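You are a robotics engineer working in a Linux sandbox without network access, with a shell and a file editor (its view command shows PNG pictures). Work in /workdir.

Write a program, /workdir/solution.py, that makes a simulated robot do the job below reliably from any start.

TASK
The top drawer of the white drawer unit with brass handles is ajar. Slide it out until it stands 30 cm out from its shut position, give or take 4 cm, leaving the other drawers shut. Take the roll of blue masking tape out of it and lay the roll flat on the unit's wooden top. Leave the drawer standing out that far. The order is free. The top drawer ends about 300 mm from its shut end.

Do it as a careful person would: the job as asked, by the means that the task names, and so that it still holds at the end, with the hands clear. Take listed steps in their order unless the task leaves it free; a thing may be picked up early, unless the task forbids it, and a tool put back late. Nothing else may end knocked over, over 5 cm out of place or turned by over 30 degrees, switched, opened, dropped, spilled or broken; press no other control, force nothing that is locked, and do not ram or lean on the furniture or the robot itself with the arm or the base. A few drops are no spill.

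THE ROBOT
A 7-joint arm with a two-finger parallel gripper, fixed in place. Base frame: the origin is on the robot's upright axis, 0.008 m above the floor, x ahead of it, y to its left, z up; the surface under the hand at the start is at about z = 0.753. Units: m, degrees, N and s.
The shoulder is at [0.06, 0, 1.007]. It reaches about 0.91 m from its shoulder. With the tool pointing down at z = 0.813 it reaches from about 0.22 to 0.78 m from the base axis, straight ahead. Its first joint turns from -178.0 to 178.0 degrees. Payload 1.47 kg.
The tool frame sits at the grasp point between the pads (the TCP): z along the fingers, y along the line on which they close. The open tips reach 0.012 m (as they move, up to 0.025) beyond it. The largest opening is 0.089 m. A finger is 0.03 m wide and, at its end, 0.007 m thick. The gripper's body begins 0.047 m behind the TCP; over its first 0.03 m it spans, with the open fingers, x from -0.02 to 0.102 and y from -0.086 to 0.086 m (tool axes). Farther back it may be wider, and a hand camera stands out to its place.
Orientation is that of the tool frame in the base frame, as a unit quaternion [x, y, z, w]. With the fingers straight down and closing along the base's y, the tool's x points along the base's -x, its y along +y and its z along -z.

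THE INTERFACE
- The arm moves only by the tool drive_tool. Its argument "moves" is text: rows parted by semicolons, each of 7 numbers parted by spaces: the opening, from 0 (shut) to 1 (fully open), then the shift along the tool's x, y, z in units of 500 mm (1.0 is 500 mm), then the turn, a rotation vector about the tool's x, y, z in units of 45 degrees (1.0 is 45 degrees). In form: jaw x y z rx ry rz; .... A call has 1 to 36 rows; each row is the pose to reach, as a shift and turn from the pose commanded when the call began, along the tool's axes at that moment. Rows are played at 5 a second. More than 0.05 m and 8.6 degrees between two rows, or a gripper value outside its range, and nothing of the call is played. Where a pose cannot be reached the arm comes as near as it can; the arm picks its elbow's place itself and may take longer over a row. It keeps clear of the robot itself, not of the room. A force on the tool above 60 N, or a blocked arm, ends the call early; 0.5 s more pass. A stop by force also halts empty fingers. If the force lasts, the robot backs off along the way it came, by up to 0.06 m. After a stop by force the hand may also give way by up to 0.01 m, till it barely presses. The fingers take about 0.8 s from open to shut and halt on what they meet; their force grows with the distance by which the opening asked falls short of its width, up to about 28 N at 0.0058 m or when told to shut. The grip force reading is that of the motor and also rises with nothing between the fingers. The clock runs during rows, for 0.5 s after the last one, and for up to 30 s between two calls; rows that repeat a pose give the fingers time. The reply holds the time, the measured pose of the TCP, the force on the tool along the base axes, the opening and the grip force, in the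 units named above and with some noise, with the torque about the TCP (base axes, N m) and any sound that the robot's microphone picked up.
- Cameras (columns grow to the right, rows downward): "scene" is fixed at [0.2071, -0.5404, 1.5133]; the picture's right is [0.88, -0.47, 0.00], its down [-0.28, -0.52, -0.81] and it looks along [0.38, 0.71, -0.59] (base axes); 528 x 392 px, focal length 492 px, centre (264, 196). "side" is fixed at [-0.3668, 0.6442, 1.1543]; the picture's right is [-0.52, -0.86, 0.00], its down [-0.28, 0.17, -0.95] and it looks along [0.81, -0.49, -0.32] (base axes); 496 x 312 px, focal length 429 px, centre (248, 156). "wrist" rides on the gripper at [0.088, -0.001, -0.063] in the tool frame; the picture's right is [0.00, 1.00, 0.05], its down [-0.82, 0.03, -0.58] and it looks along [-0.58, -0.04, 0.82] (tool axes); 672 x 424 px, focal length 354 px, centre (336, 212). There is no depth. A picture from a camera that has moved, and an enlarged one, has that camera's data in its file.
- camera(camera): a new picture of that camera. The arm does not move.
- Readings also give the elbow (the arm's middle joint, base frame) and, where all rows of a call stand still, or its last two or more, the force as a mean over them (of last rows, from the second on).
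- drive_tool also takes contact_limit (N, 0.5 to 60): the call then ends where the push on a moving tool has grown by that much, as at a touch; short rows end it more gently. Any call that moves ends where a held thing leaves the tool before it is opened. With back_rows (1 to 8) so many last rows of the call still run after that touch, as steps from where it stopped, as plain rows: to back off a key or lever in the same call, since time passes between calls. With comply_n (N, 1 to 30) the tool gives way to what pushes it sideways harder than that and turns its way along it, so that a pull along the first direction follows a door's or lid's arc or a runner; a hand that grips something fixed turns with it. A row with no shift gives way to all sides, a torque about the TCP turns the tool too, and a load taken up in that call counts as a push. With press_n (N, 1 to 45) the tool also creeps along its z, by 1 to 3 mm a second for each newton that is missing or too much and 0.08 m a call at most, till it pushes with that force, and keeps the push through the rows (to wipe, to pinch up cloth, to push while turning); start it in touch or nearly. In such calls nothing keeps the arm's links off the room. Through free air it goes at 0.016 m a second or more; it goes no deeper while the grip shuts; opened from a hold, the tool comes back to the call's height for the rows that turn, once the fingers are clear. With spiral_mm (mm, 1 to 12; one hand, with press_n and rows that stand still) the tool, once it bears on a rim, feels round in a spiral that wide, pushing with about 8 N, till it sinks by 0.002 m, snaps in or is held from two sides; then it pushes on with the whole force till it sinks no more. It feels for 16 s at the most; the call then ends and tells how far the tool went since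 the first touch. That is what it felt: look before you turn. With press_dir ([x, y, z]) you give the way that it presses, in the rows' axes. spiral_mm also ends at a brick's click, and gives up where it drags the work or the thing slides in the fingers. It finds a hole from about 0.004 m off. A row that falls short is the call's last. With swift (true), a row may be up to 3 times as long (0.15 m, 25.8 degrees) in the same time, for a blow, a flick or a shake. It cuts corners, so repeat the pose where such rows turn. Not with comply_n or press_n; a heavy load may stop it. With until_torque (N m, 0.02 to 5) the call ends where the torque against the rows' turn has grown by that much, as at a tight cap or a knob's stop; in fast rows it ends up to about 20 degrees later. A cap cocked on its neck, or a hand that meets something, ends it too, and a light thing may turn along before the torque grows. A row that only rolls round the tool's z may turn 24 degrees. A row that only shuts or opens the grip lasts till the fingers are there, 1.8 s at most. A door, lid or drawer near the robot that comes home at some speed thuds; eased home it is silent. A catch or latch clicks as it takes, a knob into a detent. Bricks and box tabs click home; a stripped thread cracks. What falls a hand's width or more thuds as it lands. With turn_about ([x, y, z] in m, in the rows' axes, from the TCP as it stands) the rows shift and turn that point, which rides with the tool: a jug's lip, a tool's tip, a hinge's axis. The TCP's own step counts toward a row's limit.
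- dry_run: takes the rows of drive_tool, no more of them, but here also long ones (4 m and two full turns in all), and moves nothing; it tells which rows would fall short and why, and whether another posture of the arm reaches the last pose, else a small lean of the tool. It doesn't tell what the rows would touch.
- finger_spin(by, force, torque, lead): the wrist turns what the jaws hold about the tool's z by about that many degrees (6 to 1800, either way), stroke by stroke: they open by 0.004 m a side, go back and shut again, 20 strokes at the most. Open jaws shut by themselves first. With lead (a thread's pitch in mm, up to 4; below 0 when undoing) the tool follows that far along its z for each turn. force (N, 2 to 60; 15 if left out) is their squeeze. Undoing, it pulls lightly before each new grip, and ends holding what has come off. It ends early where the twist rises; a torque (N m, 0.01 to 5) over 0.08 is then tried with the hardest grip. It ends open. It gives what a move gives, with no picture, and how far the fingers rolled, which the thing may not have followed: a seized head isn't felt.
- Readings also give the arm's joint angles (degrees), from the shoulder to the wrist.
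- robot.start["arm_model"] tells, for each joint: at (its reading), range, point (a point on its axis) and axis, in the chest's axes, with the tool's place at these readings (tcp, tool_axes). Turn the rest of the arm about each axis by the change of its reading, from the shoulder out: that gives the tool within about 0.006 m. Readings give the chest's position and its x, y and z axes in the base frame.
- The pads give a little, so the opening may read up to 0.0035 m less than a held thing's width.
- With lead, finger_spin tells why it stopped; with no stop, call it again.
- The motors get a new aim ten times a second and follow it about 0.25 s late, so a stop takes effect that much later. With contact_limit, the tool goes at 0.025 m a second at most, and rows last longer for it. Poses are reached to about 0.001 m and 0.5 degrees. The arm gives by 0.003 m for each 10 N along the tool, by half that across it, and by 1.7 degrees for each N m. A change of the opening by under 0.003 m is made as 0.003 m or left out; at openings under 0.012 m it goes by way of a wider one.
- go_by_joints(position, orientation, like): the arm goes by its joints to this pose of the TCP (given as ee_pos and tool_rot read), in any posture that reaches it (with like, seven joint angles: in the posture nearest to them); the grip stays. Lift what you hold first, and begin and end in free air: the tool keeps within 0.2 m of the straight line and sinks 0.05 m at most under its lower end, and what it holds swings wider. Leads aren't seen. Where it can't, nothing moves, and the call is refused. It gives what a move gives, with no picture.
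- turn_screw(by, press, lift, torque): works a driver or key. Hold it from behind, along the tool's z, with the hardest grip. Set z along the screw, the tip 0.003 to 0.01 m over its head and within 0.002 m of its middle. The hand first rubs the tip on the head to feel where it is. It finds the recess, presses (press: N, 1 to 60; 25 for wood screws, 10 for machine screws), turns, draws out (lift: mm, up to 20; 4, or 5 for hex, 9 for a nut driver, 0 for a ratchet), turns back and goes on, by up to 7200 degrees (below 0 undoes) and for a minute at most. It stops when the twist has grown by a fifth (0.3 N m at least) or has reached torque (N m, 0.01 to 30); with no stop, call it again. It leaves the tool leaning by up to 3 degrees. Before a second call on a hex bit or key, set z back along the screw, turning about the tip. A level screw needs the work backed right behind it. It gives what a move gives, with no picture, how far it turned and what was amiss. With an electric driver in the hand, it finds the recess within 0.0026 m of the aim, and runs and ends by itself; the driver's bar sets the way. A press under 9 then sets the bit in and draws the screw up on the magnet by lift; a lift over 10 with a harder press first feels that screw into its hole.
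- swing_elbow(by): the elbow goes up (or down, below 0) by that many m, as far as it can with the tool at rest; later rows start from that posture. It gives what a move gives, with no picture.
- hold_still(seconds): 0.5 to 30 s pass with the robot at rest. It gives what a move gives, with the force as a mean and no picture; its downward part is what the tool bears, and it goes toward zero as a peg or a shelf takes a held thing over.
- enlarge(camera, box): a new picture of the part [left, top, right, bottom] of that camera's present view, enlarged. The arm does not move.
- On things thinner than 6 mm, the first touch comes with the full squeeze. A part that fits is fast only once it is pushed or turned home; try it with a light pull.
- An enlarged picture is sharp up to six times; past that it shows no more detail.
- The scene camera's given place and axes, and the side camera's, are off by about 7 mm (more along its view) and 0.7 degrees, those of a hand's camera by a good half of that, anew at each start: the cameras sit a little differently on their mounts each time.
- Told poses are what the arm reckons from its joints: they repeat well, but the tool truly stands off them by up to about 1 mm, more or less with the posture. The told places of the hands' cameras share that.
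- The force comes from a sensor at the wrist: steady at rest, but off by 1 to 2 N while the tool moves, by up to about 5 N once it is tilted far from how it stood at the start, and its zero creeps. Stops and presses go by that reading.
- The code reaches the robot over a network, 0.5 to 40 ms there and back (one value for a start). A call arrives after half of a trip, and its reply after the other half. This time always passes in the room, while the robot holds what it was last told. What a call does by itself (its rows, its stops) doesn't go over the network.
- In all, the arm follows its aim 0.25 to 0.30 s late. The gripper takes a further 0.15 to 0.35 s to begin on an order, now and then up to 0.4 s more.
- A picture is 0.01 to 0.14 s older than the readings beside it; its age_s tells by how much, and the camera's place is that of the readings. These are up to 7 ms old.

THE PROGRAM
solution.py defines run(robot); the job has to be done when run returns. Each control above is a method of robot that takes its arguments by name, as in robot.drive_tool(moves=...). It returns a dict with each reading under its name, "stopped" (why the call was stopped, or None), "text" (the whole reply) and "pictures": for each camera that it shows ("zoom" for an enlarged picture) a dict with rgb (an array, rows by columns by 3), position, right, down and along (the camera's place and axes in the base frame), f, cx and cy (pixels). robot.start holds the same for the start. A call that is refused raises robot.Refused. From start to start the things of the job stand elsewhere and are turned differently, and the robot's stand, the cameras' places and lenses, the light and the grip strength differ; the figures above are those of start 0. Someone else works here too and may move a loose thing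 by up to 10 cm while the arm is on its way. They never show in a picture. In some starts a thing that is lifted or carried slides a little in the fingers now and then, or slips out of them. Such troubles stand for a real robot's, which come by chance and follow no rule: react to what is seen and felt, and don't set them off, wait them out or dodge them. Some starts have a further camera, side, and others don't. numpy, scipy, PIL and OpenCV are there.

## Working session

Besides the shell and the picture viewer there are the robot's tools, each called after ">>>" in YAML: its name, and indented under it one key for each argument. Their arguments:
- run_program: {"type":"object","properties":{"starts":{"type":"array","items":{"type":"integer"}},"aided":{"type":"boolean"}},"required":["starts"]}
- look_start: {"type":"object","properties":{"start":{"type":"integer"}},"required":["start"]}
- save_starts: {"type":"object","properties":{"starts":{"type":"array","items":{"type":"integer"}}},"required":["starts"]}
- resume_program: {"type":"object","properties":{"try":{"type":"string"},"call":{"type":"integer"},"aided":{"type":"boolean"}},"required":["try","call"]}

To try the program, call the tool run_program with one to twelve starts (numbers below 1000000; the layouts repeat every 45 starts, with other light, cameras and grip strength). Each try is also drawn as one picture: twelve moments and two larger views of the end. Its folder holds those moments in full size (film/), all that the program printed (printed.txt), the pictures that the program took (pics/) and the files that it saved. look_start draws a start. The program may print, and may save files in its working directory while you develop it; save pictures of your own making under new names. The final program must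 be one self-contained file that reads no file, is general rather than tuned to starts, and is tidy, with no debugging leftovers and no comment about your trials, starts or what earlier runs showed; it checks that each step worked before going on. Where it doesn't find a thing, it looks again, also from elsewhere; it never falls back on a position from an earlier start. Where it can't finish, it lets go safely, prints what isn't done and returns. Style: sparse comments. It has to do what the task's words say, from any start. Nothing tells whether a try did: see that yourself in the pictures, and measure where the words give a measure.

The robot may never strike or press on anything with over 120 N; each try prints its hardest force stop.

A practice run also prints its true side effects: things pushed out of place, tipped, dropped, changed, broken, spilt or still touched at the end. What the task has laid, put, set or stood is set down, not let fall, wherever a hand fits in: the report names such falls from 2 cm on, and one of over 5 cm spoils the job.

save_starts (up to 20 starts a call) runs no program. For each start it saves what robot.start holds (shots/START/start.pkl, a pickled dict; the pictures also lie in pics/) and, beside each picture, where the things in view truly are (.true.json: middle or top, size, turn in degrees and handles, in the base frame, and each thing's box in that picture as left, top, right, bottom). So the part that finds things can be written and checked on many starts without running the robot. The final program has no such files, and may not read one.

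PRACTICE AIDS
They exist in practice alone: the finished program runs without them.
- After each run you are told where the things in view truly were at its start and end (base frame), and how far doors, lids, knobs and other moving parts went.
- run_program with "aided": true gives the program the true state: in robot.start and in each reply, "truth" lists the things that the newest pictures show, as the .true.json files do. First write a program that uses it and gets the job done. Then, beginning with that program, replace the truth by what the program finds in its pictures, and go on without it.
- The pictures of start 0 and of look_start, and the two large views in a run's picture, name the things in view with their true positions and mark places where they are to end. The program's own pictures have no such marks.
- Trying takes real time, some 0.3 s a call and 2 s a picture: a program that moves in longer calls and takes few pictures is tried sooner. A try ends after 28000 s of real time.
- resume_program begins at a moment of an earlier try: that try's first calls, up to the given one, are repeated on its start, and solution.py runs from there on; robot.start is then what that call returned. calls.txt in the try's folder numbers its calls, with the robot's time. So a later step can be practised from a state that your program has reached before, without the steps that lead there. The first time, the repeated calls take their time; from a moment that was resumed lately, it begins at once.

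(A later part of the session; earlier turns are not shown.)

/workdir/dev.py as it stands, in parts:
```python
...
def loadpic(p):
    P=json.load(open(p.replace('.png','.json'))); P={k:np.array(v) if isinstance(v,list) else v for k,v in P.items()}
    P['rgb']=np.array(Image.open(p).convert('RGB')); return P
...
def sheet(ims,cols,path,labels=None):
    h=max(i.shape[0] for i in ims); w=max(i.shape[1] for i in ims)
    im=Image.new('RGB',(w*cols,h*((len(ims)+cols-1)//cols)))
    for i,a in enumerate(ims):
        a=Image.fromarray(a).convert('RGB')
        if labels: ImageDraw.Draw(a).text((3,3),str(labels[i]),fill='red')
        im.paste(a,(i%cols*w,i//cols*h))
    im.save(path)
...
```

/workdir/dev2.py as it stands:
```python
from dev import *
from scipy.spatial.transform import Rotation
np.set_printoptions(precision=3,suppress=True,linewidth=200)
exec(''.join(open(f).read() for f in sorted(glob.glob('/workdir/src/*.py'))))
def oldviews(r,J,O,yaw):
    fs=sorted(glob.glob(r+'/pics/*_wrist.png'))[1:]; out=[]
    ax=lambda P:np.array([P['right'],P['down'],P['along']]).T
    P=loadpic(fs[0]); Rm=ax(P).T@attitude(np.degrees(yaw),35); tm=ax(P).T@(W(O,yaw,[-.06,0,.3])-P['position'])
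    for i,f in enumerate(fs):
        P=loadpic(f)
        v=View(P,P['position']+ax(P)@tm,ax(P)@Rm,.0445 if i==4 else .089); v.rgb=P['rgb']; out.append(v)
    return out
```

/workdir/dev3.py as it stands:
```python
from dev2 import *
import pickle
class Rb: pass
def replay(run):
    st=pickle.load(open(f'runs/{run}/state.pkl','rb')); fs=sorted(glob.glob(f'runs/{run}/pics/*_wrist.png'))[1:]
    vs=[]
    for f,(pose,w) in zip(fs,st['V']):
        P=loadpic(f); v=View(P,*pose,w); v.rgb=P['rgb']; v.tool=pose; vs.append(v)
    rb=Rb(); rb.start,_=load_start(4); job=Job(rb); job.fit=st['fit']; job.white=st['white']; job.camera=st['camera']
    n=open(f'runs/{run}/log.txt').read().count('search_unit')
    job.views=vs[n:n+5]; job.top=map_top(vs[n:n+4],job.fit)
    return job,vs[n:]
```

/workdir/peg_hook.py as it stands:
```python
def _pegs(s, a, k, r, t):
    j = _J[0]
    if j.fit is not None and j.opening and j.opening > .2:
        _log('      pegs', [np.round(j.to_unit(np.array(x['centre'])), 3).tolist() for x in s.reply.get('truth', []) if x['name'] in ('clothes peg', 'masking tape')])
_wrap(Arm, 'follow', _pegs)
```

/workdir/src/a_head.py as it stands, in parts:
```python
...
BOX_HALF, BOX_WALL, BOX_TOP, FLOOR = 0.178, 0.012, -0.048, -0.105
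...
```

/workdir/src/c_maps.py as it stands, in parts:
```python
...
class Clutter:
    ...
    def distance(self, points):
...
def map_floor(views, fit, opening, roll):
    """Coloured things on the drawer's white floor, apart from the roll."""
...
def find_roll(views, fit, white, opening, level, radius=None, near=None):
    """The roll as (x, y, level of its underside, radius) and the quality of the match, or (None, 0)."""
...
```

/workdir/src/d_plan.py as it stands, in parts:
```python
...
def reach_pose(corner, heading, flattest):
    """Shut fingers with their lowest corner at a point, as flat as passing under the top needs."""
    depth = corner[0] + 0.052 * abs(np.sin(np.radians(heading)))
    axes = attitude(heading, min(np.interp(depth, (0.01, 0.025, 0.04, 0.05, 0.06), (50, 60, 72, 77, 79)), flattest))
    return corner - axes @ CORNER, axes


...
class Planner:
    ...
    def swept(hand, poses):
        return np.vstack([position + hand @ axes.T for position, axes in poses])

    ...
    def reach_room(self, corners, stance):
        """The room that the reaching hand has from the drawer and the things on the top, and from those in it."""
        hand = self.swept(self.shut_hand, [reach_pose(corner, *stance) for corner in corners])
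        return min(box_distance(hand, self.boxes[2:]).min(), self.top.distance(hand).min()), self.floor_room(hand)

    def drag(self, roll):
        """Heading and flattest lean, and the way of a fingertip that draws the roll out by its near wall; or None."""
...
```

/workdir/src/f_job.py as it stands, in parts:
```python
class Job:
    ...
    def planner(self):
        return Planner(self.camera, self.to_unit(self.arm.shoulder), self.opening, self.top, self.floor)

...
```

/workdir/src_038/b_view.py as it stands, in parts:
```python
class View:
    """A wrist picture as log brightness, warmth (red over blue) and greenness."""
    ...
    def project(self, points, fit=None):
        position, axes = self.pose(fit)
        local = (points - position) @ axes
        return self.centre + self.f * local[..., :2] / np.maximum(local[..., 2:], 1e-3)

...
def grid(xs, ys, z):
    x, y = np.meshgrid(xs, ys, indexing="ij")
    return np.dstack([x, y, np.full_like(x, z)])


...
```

View /workdir/pics/w.png

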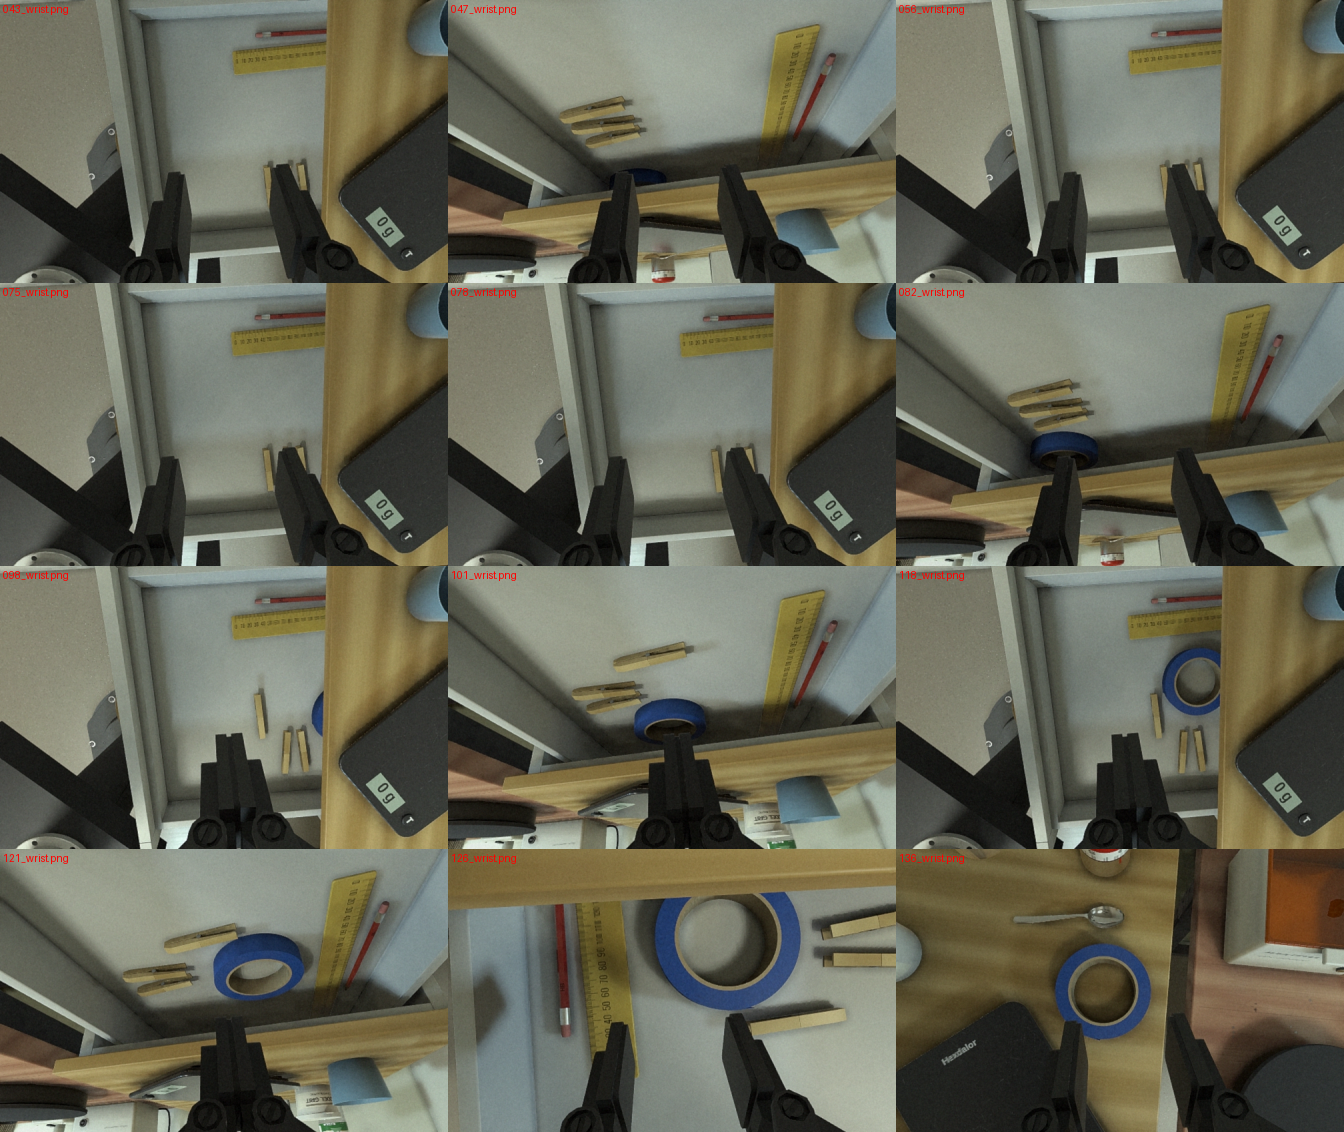

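```bash
cd /workdir && cp cand_042.py solution.py; grep -v "pegs" runs/043_start220/log.txt | sed -n '/^feel_height/,/^slide_drawer/p' | cut -c1-150 | tail -6; grep -v "pegs" runs/043_start220/log.txt | sed -n '/dragplan None/,/^locate_roll/p' | grep -v "  pic\|seen\|find_roll" | cut -c1-150 | head -24; grep "^locate\|^spot" runs/043_start220/log.txt | cut -c1-90
```

```text
    42.8 [-0.236  0.058 -0.015] miss 2 [-28   5  42 154  -8  22 -25] F [-3.4, -4.5, 4.5] Tz -0.13 w 0.018   
    45.6 [-0.282  0.058 -0.015] miss 4 [-24   1  47 158  -2  21 -23] F [4.8, -1.3, -0.3] Tz 0.01 w 0.018 8.0 in row 10: the force on the tool changed 
    46.3 [-0.281  0.058 -0.015] miss 2 [-25   1  46 158  -1  22 -23] F [-3.3, -0.2, 7.5] Tz -0.22 w 0.018   
    47.9 [-0.279  0.058 -0.015] miss 2 [-25   1  46 158  -1  22 -24] F [0.1, -0.3, -0.3] Tz -0.01 w 0.04   
    48.8 [-0.28   0.058  0.035] miss 1 [-20 -14  44 157  17  34 -37] F [0.0, -0.1, -0.3] Tz -0.01 w 0.04   
slide_drawer None opening 0.296 
dragplan None
    72.8 [-0.149  0.02   0.22 ] miss 1 [ 39 -42 -42 146 -14  52 -37] F [0.2, -0.4, -0.6] Tz 0.01 w 0.04   
spot_ruler (array([-0.124,  0.112,  2.203]), np.float64(0.32609401014605743)) opening 0.296 
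    80.5 [-0.079  0.114 -0.05 ] miss 0 [   7   28   -4  124    3   28 -138] F [0.3, -0.2, -0.4] Tz 0.0 w 0.0449   
    84.6 [-0.079  0.114 -0.082] miss 6 [   6   33   -3  124    4   23 -139] F [0.2, 0.0, 0.0] Tz 0.0 w 0.0449 3.0 in row 18: the force on the tool cha
    85.3 [-0.079  0.113 -0.081] miss 0 [   6   33   -3  124    4   24 -139] F [0.4, 0.0, -0.5] Tz 0.0 w 0.0449   
    86.9 [-0.078  0.114 -0.078] miss 3 [   6   32   -3  124    4   24 -139] F [0.1, -0.5, 4.8] Tz -0.02 w 0.0   
    88.8 [-0.078  0.114 -0.078] miss 0 [   6   32   -3  124    4   24 -139] F [0.4, -0.1, -0.5] Tz 0.0 w 0.0449   
    90.8 [-0.079  0.113 -0.05 ] miss 3 [   6   28   -3  125    3   27 -138] F [0.4, 0.0, -0.8] Tz 0.0 w 0.0449 15.0  
slide_ruler None opening 0.296 
    95.3 [-0.148  0.021  0.22 ] miss 1 [ -5 -30  -3 145  20  54 -64] F [0.5, -0.1, -0.6] Tz 0.03 w 0.0449   
spot_ruler (array([-0.123,  0.112,  2.337]), np.float64(0.3278345540082583)) opening 0.296 
    97.5 [-0.147  0.021  0.22 ] miss 1 [ -5 -30  -3 145  20  54 -65] F [0.2, -0.1, -0.6] Tz 0.01 w 0.0449   
    102.2 [-0.16  0.    0.06] miss 1 [ -8 -15  15 161 -41  27 -84] F [0.4, -0.2, -1.1] Tz -0.01 w 0.0449   
    107.2 [-0.15  0.    0.12] miss 0 [-10 -17   8 146   3  50 -40] F [0.4, -0.1, -0.3] Tz 0.0 w 0.0449   
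locate_roll [ 0.15  -0.122 -0.105  0.056] opening 0.296 
dragplan None
    118.5 [-0.147  0.021  0.22 ] miss 1 [ 39 -41 -41 145 -14  52 -38] F [0.3, -0.2, -0.2] Tz 0.0 w 0.0449   
spot_ruler (array([-0.123,  0.113,  2.361]), np.float64(0.3267062003929769)) opening 0.296 
    125.5 [-0.072  0.114 -0.05 ] miss 1 [  24   31  -21  123   22   30 -152] F [0.7, 0.1, -0.1] Tz -0.01 w 0.0449   
    129.7 [-0.073  0.115 -0.081] miss 7 [  22   35  -18  122   24   26 -153] F [0.6, 0.1, 0.3] Tz 0.01 w 0.0449 3.0 in row 19: the force on the tool c
    130.5 [-0.073  0.115 -0.08 ] miss 0 [  22   35  -18  121   23   27 -153] F [0.3, -0.1, -0.2] Tz 0.0 w 0.0449   
    132.2 [-0.073  0.116 -0.078] miss 3 [  22   35  -18  122   23   27 -153] F [0.4, 0.5, 3.5] Tz 0.02 w 0.0   
    133.7 [-0.073  0.115 -0.079] miss 1 [  22   35  -18  122   23   27 -153] F [0.6, 0.4, 2.4] Tz -0.01 w 0.0449   
locate_roll [ 0.151 -0.122 -0.105  0.056] opening 0.296 
spot_ruler (array([-0.124,  0.112,  2.203]), np.float64(0.32609401014605743)) opening 0.29
spot_ruler (array([-0.123,  0.112,  2.337]), np.float64(0.3278345540082583)) opening 0.296
locate_roll [ 0.15  -0.122 -0.105  0.056] opening 0.296 
spot_ruler (array([-0.123,  0.113,  2.361]), np.float64(0.3267062003929769)) opening 0.296
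spot_ruler (array([-0.122,  0.084,  3.094]), np.float64(0.32613800842574103)) opening 0.29
spot_ruler (array([-0.123,  0.116,  1.79 ]), np.float64(0.32600752224524815)) opening 0.29
locate_roll [ 0.15  -0.12  -0.105  0.056] opening 0.296 
spot_ruler (array([-0.123,  0.117,  1.736]), np.float64(0.3267317351474557)) opening 0.296
spot_ruler (array([-0.123,  0.116,  1.828]), np.float64(0.3276342558405733)) opening 0.296
locate_roll [ 0.148 -0.12  -0.105  0.055] opening 0.296 
spot_ruler (array([-0.123,  0.117,  1.771]), np.float64(0.32580658490362985)) opening 0.29
spot_ruler (array([-0.121,  0.113,  2.083]), np.float64(0.32779434461842527)) opening 0.29
locate_roll [ 0.149 -0.121 -0.105  0.056] opening 0.296 
```

```bash
cd /workdir && grep -v pegs runs/043_start220/log.txt | grep -B5 "^slide_ruler" | grep -v "^--\|^slide" | sed 's/\[ *-\?[0-9]\+ .*\] F/F/' | cut -c1-140 | sed -n '6,25p'; grep -n " 84.6 s\| 85.3 s\| 80.5 s" runs/043_start220/calls.txt; cat > t46.py <<'E'
from dev3 import *
job,vs=replay('043_start220'); job.opening=.281
st=pickle.load(open('runs/043_start220/state.pkl','rb'))
V=[]
for n,k in (('078',5),('082',6)):
    P=loadpic(f'runs/042_start220/pics/{n}_wrist.png'); v=View(P,*vs[k].tool,.045); v.rgb=P['rgb']; V.append(v)
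roll,q=find_roll(V,job.fit,job.white,job.opening,FLOOR); roll[2]=FLOOR; print(roll,q)
job.floor=C=map_floor(V,job.fit,job.opening,roll); P=job.planner(); d=P.drag(roll); print(d[0],d[1][0],d[1][-1],P.reach_room(d[1],d[0]))
h=P.swept(P.shut_hand,[reach_pose(d[1][0],*d[0])]); print(h[h[:,2].argmin()])
g=grid(np.arange(.1,-.2,-.001),np.arange(.2,-.2,-.001),FLOOR); ims=[]
for v in V:
    im=cv2.remap(v.rgb,(v.project(g,job.fit)-.5).astype(np.float32),None,cv2.INTER_LINEAR)
    for z,cc in((0,(0,255,0)),(.01,(255,0,255))):
        m=(C.distance(g+[0,0,z])<0).astype(np.uint8); cv2.drawContours(im,cv2.findContours(m,cv2.RETR_LIST,cv2.CHAIN_APPROX_NONE)[0],-1,cc,1)
    ims.append(im)
sheet(ims,2,'pics/f46.png')
J=json.load(open('runs/008_start48/truth.json')); print([t for l in J['log'] for t in l['truth'] if t['name']=='clothes peg'][0])
E
python t46.py
```

```text
    129.7 [-0.073  0.115 -0.081] miss 7 F [0.6, 0.1, 0.3] Tz 0.01 w 0.0449 3.0 in row 19: the force on the tool changed by as much  
    130.5 [-0.073  0.115 -0.08 ] miss 0 F [0.3, -0.1, -0.2] Tz 0.0 w 0.0449   
    132.2 [-0.073  0.116 -0.078] miss 3 F [0.4, 0.5, 3.5] Tz 0.02 w 0.0   
    133.7 [-0.073  0.115 -0.079] miss 1 F [0.6, 0.4, 2.4] Tz -0.01 w 0.0449   
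    135.7 [-0.073  0.115 -0.05 ] miss 2 F [0.3, 0.0, -0.1] Tz -0.01 w 0.0449 15.0  
    150.7 [-0.108  0.084 -0.081] miss 1 F [0.7, -0.2, -0.2] Tz 0.0 w 0.0449   
    152.2 [-0.107  0.084 -0.081] miss 1 F [0.4, -0.2, 1.0] Tz 0.0 w 0.0363   
    154.2 [-0.109  0.114 -0.08 ] miss 1 F [0.6, -0.3, -0.4] Tz -0.01 w 0.0363 10.0  
    155.6 [-0.109  0.114 -0.08 ] miss 0 F [0.3, -0.3, -0.3] Tz 0.0 w 0.0455   
    157.5 [-0.108  0.113 -0.05 ] miss 0 F [0.4, -0.1, -0.3] Tz 0.0 w 0.0455 15.0  
  pic 18
spot_ruler (array([-0.123,  0.117,  1.736]), np.float64(0.3267317351474557)) opening 0.296 
    191.7 [-0.073  0.119 -0.05 ] miss 1 F [0.4, -0.2, -0.2] Tz 0.0 w 0.0455   
    195.5 [-0.074  0.118 -0.076] miss 12 F [0.2, 0.1, -0.2] Tz 0.0 w 0.0455 3.0 in row 16: the force on the tool changed by as much  
    198.2 [-0.074  0.117 -0.047] miss 2 F [0.4, 0.0, -0.2] Tz -0.01 w 0.0455 15.0  
    235.5 [-0.072  0.118 -0.082] miss 6 F [0.4, 0.0, 0.0] Tz 0.0 w 0.0455 3.0 in row 18: the force on the tool changed by as much  
    236.2 [-0.074  0.119 -0.081] miss 1 F [0.3, 0.0, -0.4] Tz -0.01 w 0.0455   
    237.9 [-0.072  0.118 -0.078] miss 3 F [0.2, -0.7, 4.5] Tz -0.02 w 0.0   
    239.9 [-0.072  0.118 -0.078] miss 0 F [0.4, 0.1, -0.5] Tz 0.0 w 0.0449   
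    241.8 [-0.073  0.118 -0.051] miss 3 F [0.5, 0.0, -0.5] Tz -0.01 w 0.0449 15.0  
44:44 80.5 s drive_tool
45:45 84.6 s drive_tool
46:46 85.3 s drive_tool
[ 0.091 -0.132 -0.105  0.054] 0.878672577802744
(-10, 74) [ 0.049 -0.132 -0.081] [ 0.029 -0.042 -0.081] (np.float64(0.002027488966399149), np.float64(-0.0010380454269778155))
[-0.052 -0.092 -0.091]
{'name': 'clothes peg', 'centre': [0.334, 0.226, 0.683], 'size': [0.077, 0.01, 0.006], 'yaw': -81.0, 'tilt': 0, 'foot_top_z': [0.68, 0.686]}
```

View /workdir/pics/f46.png

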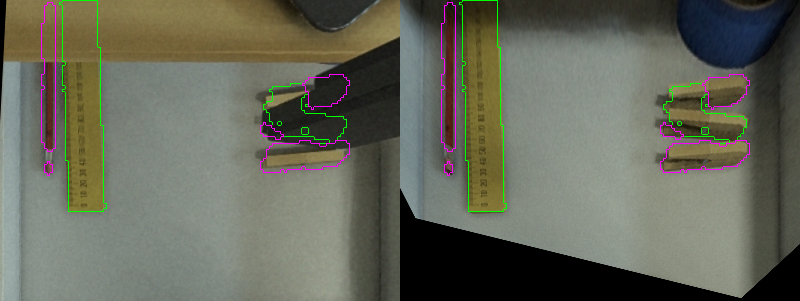

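```bash
cd /workdir && cat src/*.py | cmp - solution.py && cmp solution.py good_042_final.py && wc -l src/*.py
```

```text
   65 src/a_head.py
  128 src/b_view.py
  192 src/c_maps.py
  237 src/d_plan.py
  112 src/e_arm.py
  397 src/f_job.py
 1131 total
```

```bash
cd /workdir && cat src/a_head.py src/b_view.py src/c_maps.py
```

```text
"""Open the top drawer to 30 cm and lay the roll of tape from it on the unit's top.

Planning is done in the unit's frame: its origin is the middle of the wooden top's
front edge, x points into the unit, y to the left and z up.
"""
import itertools

import cv2
import numpy as np
from scipy import ndimage
from scipy.optimize import least_squares
from scipy.spatial.transform import Rotation

GOAL, TOLERANCE = 0.30, 0.04
UP = np.array([0.0, 0.0, 1.0])
CELL = 0.003

# The drawer unit.
ROUGH_HEIGHT = 0.777
TOP_HALF, TOP_DEPTH, TOP_THICK = 0.236, 0.57, 0.016
PANEL_HALF, PANEL_THICK, PANEL_TOP, PANEL_SHUT = 0.223, 0.018, -0.022, 0.0148
BOX_HALF, BOX_WALL, BOX_TOP, FLOOR = 0.178, 0.012, -0.048, -0.105
RAIL_FRONT, RAIL_BOTTOM = 0.024, -0.036

# The roll: usual radius; its height and its cardboard core as shares of the radius.
ROLL_RADIUS, ROLL_HEIGHT, ROLL_CORE = 0.056, 0.44, 0.72
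LEVEL_DOUBT = 0.009

# The ruler: usual width, and its length as a multiple of the width that shows.
RULER_WIDTH, RULER_SHAPE = 0.034, 9.5

# The hand.
JAW_MAX, TIP, FINGER_HALF = 0.089, 0.025, 0.015
CORNER = np.array([-FINGER_HALF, 0.0, TIP])
PINCH_OPENING, TIP_GAP, MAX_STRETCH = 0.045, 0.0045, 0.632

# How far under the top the shut fingertips get, at the roll's height, for each lean.
UNDER_TOP = {79: 0.078, 76: 0.064, 74: 0.058, 72: 0.053, 70: 0.049}

# Room kept round the carried roll, and how far it may sag in the fingers.
CARRY_GAP, DROOP = 0.005, 0.024

# Where the hand goes to look at the top: position, heading and lean.
TOP_VIEWS = (((0.12, 0.08, 0.27), 10, 38), ((0.21, -0.09, 0.25), 0, 38))


class Failure(Exception):
    pass


def turn_z(angle):
    c, s = np.cos(angle), np.sin(angle)
    return np.array([[c, -s, 0], [s, c, 0], [0, 0, 1]])


def attitude(heading, lean=0.0):
    """Fingers down and leaning toward the heading, which is the camera's side."""
    turn = Rotation.from_euler("ZY", [heading, -lean], degrees=True)
    return turn.as_matrix() @ np.diag([1.0, -1.0, -1.0])


def disc(radius):
    return cv2.getStructuringElement(cv2.MORPH_ELLIPSE, (2 * radius + 1, 2 * radius + 1))


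class View:
    """A wrist picture as log brightness, warmth (red over blue) and greenness."""

    def __init__(self, picture, tcp, tool_axes, width):
        self.position = np.array(picture["position"], float)
        self.axes = np.array([picture["right"], picture["down"], picture["along"]], float).T
        self.f = picture["f"]
        self.centre = np.array([picture["cx"], picture["cy"]], float)
        rgb = cv2.GaussianBlur(np.asarray(picture["rgb"], np.float32), (0, 0), 0.8)
        r, g, b = np.log(rgb + 8).transpose(2, 0, 1)
        self.colour = np.dstack([(r + g + b) / 3, r - b, g - (r + b) / 2])
        for side in (-1, 1):
            finger = np.array([[x, side * (width / 2 + y), z] for x in (-0.02, 0.02)
                               for y, z in ((-0.005, 0.027), (0.015, 0.027), (-0.005, -0.05), (0.05, -0.05))])
            outline = self.project(tcp + finger @ tool_axes.T).astype(np.int32)
            cv2.fillConvexPoly(self.colour, cv2.convexHull(outline), (np.nan,) * 3)

    def pose(self, fit=None):
        """The camera in the base frame or, corrected by a fit, in the unit's frame."""
        if fit is None:
            return self.position, self.axes
        back = turn_z(fit[3]).T
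        return (back @ (self.position + self.axes @ fit[4:7] - fit[:3]),
                back @ self.axes @ Rotation.from_rotvec(fit[7:10]).as_matrix())

    def project(self, points, fit=None):
        position, axes = self.pose(fit)
        local = (points - position) @ axes
        return self.centre + self.f * local[..., :2] / np.maximum(local[..., 2:], 1e-3)

    def read(self, points, fit=None):
        """Colours at an array (rows, columns, 3) of points; NaN where they aren't in view."""
        uv = (self.project(points, fit) - 0.5).clip(-9, 9999).astype(np.float32)
        return cv2.remap(self.colour, uv, None, cv2.INTER_LINEAR, borderValue=(np.nan,) * 3)


def grid(xs, ys, z):
    x, y = np.meshgrid(xs, ys, indexing="ij")
    return np.dstack([x, y, np.full_like(x, z)])


def search_unit(views, shoulder):
    """Best match for a wooden edge facing the robot, with a white panel and a brass handle ahead."""
    cell = 0.004
    plane = grid(np.arange(0.15, 0.9, cell), np.arange(-0.75, 0.75, cell), ROUGH_HEIGHT - shoulder[2])

    def mean(image, x0, x1, y0, y1):
        size = (max(1, round((y1 - y0) / cell)), max(1, round((x1 - x0) / cell)))
        shift = np.float32([[1, 0, -round((y0 + y1) / 2 / cell)], [0, 1, -round((x0 + x1) / 2 / cell)]])
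        return cv2.warpAffine(cv2.blur(image, size, borderType=cv2.BORDER_CONSTANT), shift, image.shape[::-1])

    def rise(image, axis):
        return np.roll(image, -1, axis) - np.roll(image, 1, axis)

    best = (-np.inf, None)
    for yaw in np.radians(np.arange(-90, 90, 1.5)):
        points = shoulder + plane @ turn_z(yaw).T
        total, count = 0, 0
        for view in views:
            light, warm, _ = view.read(points).transpose(2, 0, 1)
            across, along = (np.abs(rise(light, axis)) + np.abs(rise(warm, axis)) for axis in (1, 0))
            ridge = np.tanh((light - np.roll(light, -5, 0)) / 0.3) + 0.5 * np.tanh((light - np.roll(light, 5, 0)) / 0.2)
            brass = warm - np.maximum(np.roll(warm, 20, 1), np.roll(warm, -20, 1))
            cues = [np.tanh(rise(warm, 0) / 0.2), np.tanh((across - along) / 0.4), ridge, np.tanh(brass / 0.3).clip(0)]
            total, count = total + np.nan_to_num(cues), count + np.isfinite(cues)
        front, sides, ridge, brass = total / np.maximum(count, 1)
        panel = mean(ridge, -0.006, 0.006, -PANEL_HALF, PANEL_HALF) + mean(brass, -0.028, -0.012, -0.03, 0.03)
        ahead = np.array([np.roll(panel, k, 0) for k in range(5, 28)])
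        score = (2 * mean(front, 0, 0, -TOP_HALF, TOP_HALF) + ahead.max(axis=0)
                 + sum(0.5 * mean(sides, 0, 0.15, y, y) for y in (-TOP_HALF, TOP_HALF)))
        i, j = np.unravel_index(score.argmax(), score.shape)
        if score[i, j] > best[0]:
            opening = PANEL_SHUT + cell * (5 + ahead[:, i, j].argmax())
            best = (score[i, j], np.r_[points[i, j], yaw, np.zeros(6), opening])
    return best


def unit_edges(eye, opening):
    """Points on the unit's outline: place, outward normal, colour cue and whether they ride with the drawer."""
    wood, white = (0.3, 1.0, 0.0), (1.0, -0.5, 0.0)
    panel = PANEL_SHUT - opening
    front = -TOP_THICK if eye[0] < 0 else 0.0
    lines = [((0, -0.22, front), (0, 0.22, front), (-1, 0, 0), wood, 0, 30)]
    for side in (-1, 1):
        z = -TOP_THICK if side * eye[1] > TOP_HALF else 0.0
        x, y = panel + side * PANEL_THICK / 2, side * PANEL_HALF
        lines += [((0.01, side * TOP_HALF, z), (0.4, side * TOP_HALF, z), (0, side, 0), wood, 0, 30),
                  ((x, -0.2, PANEL_TOP), (x, 0.2, PANEL_TOP), (side, 0, 0), white, 1, 20),
                  ((panel - 0.003, y, PANEL_TOP), (panel + 0.003, y, PANEL_TOP), (0, side, 0), white, 1, 3)]
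    rows = [(point, normal, cue, rides) for a, b, normal, cue, rides, count in lines
            for point in np.linspace(a, b, count)]
    return [np.array(column, float) for column in zip(*rows)]


def refine_unit(views, fit, height=None):
    """Fit to the pictures' edges: origin (3), yaw, the camera's shift (3) and turn (3) on its mount, opening."""
    if height is not None:
        fit = np.r_[fit[:2], height, fit[3:]]
    for reach in (0.016, 0.010, 0.006, 0.004):
        offsets = np.arange(-reach, reach + 1e-6, 0.0005)
        matches = []
        for view in views:
            points, normals, cues, rides = unit_edges(view.pose(fit)[0], fit[10])
            tangents = np.cross(UP, normals)
            scan = points[:, None] + offsets[:, None] * normals[:, None]
            contrast = np.mean([view.read(scan + (t * tangents - 0.001 * normals)[:, None], fit)
                                - view.read(scan + (t * tangents + 0.001 * normals)[:, None], fit)
                                for t in (-0.003, 0, 0.003)], axis=0)
            contrast = (contrast * cues[:, None]).sum(axis=2)
            found = points + offsets[contrast.argmax(axis=1), None] * normals
            pixels = view.project(found, fit)
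            across = (view.project(found + 0.01 * tangents, fit) - pixels)[:, ::-1] * (1, -1)
            across /= np.linalg.norm(across, axis=1, keepdims=True) + 1e-9
            keep = contrast.max(axis=1) > 0.05
            matches.append((view, points[keep], np.outer(rides[keep], (1, 0, 0)), pixels[keep], across[keep]))

        def residuals(trial):
            misses = [((view.project(points + slide * (fit[10] - trial[10]), trial) - pixels) * across).sum(axis=1)
                      for view, points, slide, pixels, across in matches]
            felt = 0.0 if height is None else (trial[2] - height) / 0.003
            return np.concatenate(misses + [np.tile(np.r_[felt, trial[4:7] / 0.012, trial[7:10] / 0.018], 100)])

        result = least_squares(residuals, fit, loss="cauchy", f_scale=reach * 200, x_scale=0.01)
        fit = result.x
    misses = result.fun[:-700]
    return fit, (np.abs(misses) < 1.5).sum() / max(len(misses), 60)


def furniture(opening):
    """The unit as boxes, each a low and a high corner."""
    inner = PANEL_SHUT - opening + PANEL_THICK / 2
    boxes = [((0, -TOP_HALF, -TOP_THICK), (TOP_DEPTH, TOP_HALF, 0)),
             ((RAIL_FRONT, -TOP_HALF, RAIL_BOTTOM), (TOP_DEPTH, TOP_HALF, 0)),
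             ((inner - PANEL_THICK, -PANEL_HALF, -0.2), (inner, PANEL_HALF, PANEL_TOP)),
             ((inner, -BOX_HALF, -0.2), (inner + BOX_WALL, BOX_HALF, BOX_TOP))]
    for side in (-1, 1):
        boxes += [((inner, side * BOX_HALF, -0.2), (TOP_DEPTH, side * (BOX_HALF + BOX_WALL), BOX_TOP)),
                  ((RAIL_FRONT, side * (BOX_HALF + BOX_WALL), -0.2), (TOP_DEPTH, side * TOP_HALF, 0))]
    return np.sort(np.array(boxes, float), axis=1)


def box_distance(points, boxes):
    nearest = np.inf
    for low, high in boxes:
        outside = np.maximum(low - points, points - high)
        nearest = np.minimum(nearest, np.linalg.norm(outside.clip(0), axis=-1) + outside.max(axis=-1).clip(None, 0))
    return nearest


def hidden(eye, points, boxes):
    covered = np.zeros(points.shape[:-1], bool)
    rays = points - eye + 1e-9
    for low, high in boxes:
        a, b = (low - 0.002 - eye) / rays, (high + 0.002 - eye) / rays
        enter, leave = np.minimum(a, b).max(axis=-1), np.maximum(a, b).min(axis=-1)
        covered |= (enter < leave) & (enter < 1) & (leave > 0)
    return covered


class Clutter:
    """Loose things on a level surface, as masks over a grid with the height of each."""

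    def __init__(self, points, layers):
        self.corner = points[0, 0] - (4 * CELL, 4 * CELL, 0)
        padded = [(np.pad(np.pad(mask, 3, "edge"), 1), height) for mask, height in layers if mask.any()]
        self.layers = [(CELL * (ndimage.distance_transform_edt(~mask) - ndimage.distance_transform_edt(mask)), height)
                       for mask, height in padded]

    def distance(self, points):
        local = points - self.corner
        nearest = np.full(points.shape[:-1], 1.0)
        for field, height in self.layers:
            cells = np.rint(local[..., :2] / CELL).astype(int)
            inside = cells.clip(0, np.array(field.shape) - 1)
            beside = field[inside[..., 0], inside[..., 1]] + CELL * np.abs(cells - inside).max(axis=-1)
            above = local[..., 2] - height
            gap = np.hypot(beside.clip(0), above.clip(0)) + np.maximum(beside, above).clip(None, 0)
            nearest = np.minimum(nearest, gap)
        return np.where(local[..., 2] < -0.012, 1.0, nearest)


def morph(mask, operation, radius):
    return cv2.morphologyEx(mask.astype(np.uint8), operation, disc(radius)) > 0


def map_top(views, fit):
    """Whatever shows as smooth wood in one of the views is free."""
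    points = grid(np.arange(0.006, 0.52, CELL), np.arange(0.008 - TOP_HALF, TOP_HALF - 0.007, CELL), 0.0)
    free, dark = (np.zeros(points.shape[:2], bool) for _ in range(2))
    for view in views:
        colour = view.read(points, fit)
        seen = np.isfinite(colour[..., 0])
        if seen.sum() < 2000:
            continue
        wood = np.median(colour[colour[..., 1] > np.nanpercentile(colour[..., 1], 60)], axis=0)
        light, warm, green = (colour - wood).transpose(2, 0, 1).astype(np.float32)
        weight = cv2.GaussianBlur(np.float32(seen), (0, 0), 1.2) + 1e-6
        smooth = cv2.GaussianBlur(np.nan_to_num(light), (0, 0), 1.2) / weight
        other = (np.abs(warm) > 0.26) | (np.abs(green) > 0.15) | (np.abs(light - smooth) > 0.06)
        other = ndimage.binary_fill_holes(morph(other, cv2.MORPH_CLOSE, 3))
        labels, _ = ndimage.label(other, np.ones((3, 3)))
        other &= np.bincount(labels.ravel())[labels] > 5
        free |= seen & ~other
        dark |= (light < -0.3) & (warm < -0.26)
    taken = ~morph(free, cv2.MORPH_OPEN, 6)
    scale = morph(morph(ndimage.binary_fill_holes(dark & taken), cv2.MORPH_OPEN, 15), cv2.MORPH_DILATE, 8)
    vessels = morph(morph(taken & ~scale, cv2.MORPH_OPEN, 6), cv2.MORPH_DILATE, 2)
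    bottles = taken & (points[..., 0] > 0.42)
    return Clutter(points, [(taken, 0.021), (vessels, 0.065), (bottles, 0.25)])


def roll_depths(eye, points, roll):
    """For rays through points on the level of the roll's top: how far inside its outline, and outside its core."""
    x, y, level, radius = roll
    start = points[..., :2] - (x, y)
    run = (points - eye)[..., :2] * ROLL_HEIGHT * radius / (eye[2] - points[..., 2:])
    along = (-(start * run).sum(axis=-1) / ((run * run).sum(axis=-1) + 1e-12)).clip(0, 1)
    return (radius - np.linalg.norm(start + along[..., None] * run, axis=-1),
            np.linalg.norm(start, axis=-1) - ROLL_CORE * radius)


def onto_roll(eye, rays, roll):
    return eye + rays * (roll[2] + ROLL_HEIGHT * roll[3] - eye[2]) / rays[..., 2:]


def map_floor(views, fit, opening, roll):
    """Coloured things on the drawer's white floor, apart from the roll."""
    points = grid(np.arange(RAIL_FRONT + BOX_WALL - opening, 0.1, CELL), np.arange(-BOX_HALF, BOX_HALF, CELL), FLOOR)
    free, taken = (np.zeros(points.shape[:2], bool) for _ in range(2))
    for view in views:
        eye = view.pose(fit)[0]
        colour = view.read(points, fit)
        seen = np.isfinite(colour[..., 0]) & ~hidden(eye, points, furniture(opening))
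        seen &= roll_depths(eye, onto_roll(eye, points - eye, roll), roll)[0] < -0.002
        if seen.sum() > 500:
            other = colour[..., 1] > np.percentile(colour[..., 1][seen], 40) + 0.35
            free |= seen & ~morph(other, cv2.MORPH_DILATE, 1)
            taken |= seen & other
    taken &= ~free
    ruler = morph(morph(taken, cv2.MORPH_OPEN, 4), cv2.MORPH_DILATE, 3)
    return Clutter(points, [(taken, 0.003), (morph(taken & ~ruler, cv2.MORPH_DILATE, 1), 0.015)])


def find_roll(views, fit, white, opening, level, radius=None, near=None):
    """The roll as (x, y, level of its underside, radius) and the quality of the match, or (None, 0)."""
    sights = []
    for view in views:
        eye, axes = view.pose(fit)
        colour = view.colour[1::3, 1::3] - white
        v, u = np.mgrid[1.5:view.colour.shape[0]:3, 1.5:view.colour.shape[1]:3]
        rays = np.dstack([u - view.centre[0], v - view.centre[1], np.full_like(u, view.f)]) @ axes.T
        blue = ((-colour[..., 1] / 2 - colour[..., 2] - 0.25) / 0.13).clip(0, 1)
        points = onto_roll(eye, rays, (0, 0, level, radius or ROLL_RADIUS))
        keep = np.isfinite(blue) & (rays[..., 2] < 0) & ~hidden(eye, points, furniture(opening))
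        keep &= (np.abs(points[..., 1]) < TOP_HALF + 0.04) & (points[..., 0] < TOP_DEPTH)
        keep &= points[..., 0] > (-opening if level < RAIL_BOTTOM else -0.05)
        sights.append((eye, rays[keep], blue[keep], points[keep, :2]))
    spots = np.vstack([points[blue > 0.9] for _, _, blue, points in sights])
    if near is not None:
        spots = spots[np.linalg.norm(spots - near[:2], axis=1) < 0.09]
    if len(spots) < 30:
        return None, 0.0
    some = spots[::len(spots) // 200 + 1]
    close = np.linalg.norm(some[:, None] - some, axis=2) < 0.11
    seed = some[close[close.sum(axis=1).argmax()]].mean(axis=0)
    for k, (eye, rays, blue, points) in enumerate(sights):
        keep = np.flatnonzero(np.linalg.norm(points - seed, axis=1) < 0.125)
        keep = keep[np.linspace(0, len(keep) - 1, min(len(keep), 5000)).astype(int)]
        sights[k] = eye, rays[keep], blue[keep]
    observed = np.concatenate([blue for _, _, blue in sights])

    def render(roll, soft=0.001):
        depths = [np.minimum(*roll_depths(eye, onto_roll(eye, rays, roll), roll)) for eye, rays, _ in sights]
        return 0.5 + 0.5 * np.tanh(np.concatenate(depths) / soft)

    def residuals(roll, soft):
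        doubt = 0.002 if len(views) > 1 else 0.0001, 0.0002 if radius else 0.001
        return np.r_[render(roll, soft) - observed, (roll[2:] - (level, radius or ROLL_RADIUS)) / doubt]

    steps = np.arange(-0.06, 0.061, 0.01)
    roll = min((np.r_[seed + (dx, dy), level, radius or ROLL_RADIUS] for dx in steps for dy in steps),
               key=lambda trial: np.square(render(trial, 0.004) - observed).sum())
    for soft in (0.003, 0.001):
        roll = least_squares(residuals, roll, args=(soft,), x_scale=0.01, bounds=((-1, -1, level - 0.002, 0), 1)).x
    model = render(roll)
    quality = np.minimum(model, observed).sum() / np.maximum(model, observed).sum()
    return (roll, quality) if quality > 0.45 and 0.045 < roll[3] < 0.068 else (None, 0.0)


def find_ruler(view, fit, white, opening):
    """The yellow ruler as the (x, y, heading) of its near end, and its length; or (None, 0)."""
    points = grid(np.arange(RAIL_FRONT + BOX_WALL - opening, 0, 0.001), np.arange(-BOX_HALF, BOX_HALF, 0.001), FLOOR)
    _, warm, green = (view.read(points, fit) - white).transpose(2, 0, 1)
    yellow = morph(morph((warm > 0.5) & (green > 0.12), cv2.MORPH_CLOSE, 4), cv2.MORPH_OPEN, 10)
    if yellow.sum() < 1600:
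        return None, 0.0
    corners = cv2.boxPoints(cv2.minAreaRect(np.float32(points[yellow, :2])))
    near, far = corners[np.argsort(corners[:, 0])].reshape(2, 2, 2).mean(axis=1)
    heading = np.arctan2(*(far - near)[::-1])
    width = 0.001 * yellow[yellow.any(axis=1)][20:-10].sum(axis=1).mean() * np.cos(heading)
    return np.array([*near, np.degrees(heading)], float), RULER_SHAPE * width


def measure_opening(view, fit, expected):
    """The opening, from the bright upper face of the front panel with the room beyond it; or None."""
    openings = np.arange(max(0.03, expected - 0.15), expected + 0.1, 0.001)

    def strip(offset):
        return view.read(grid(PANEL_SHUT - openings + offset, np.arange(-0.21, 0.21, 0.005), PANEL_TOP), fit)

    def share(evidence):
        return np.nansum(np.tanh(evidence), axis=1) / np.isfinite(evidence).sum(axis=1).clip(30)

    outer = strip(-0.006) - strip(-0.012)
    inner = strip(0.006) - strip(0.012)
    beyond = np.maximum(np.linalg.norm(outer[..., 1:], axis=2) / 0.08, outer[..., 0] / 0.5)
    score = 2 * share(beyond) + share(inner[..., 0] / 0.15) - np.abs(openings - expected)
    return openings[score.argmax()] if score.max() > 2.0 else None
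```

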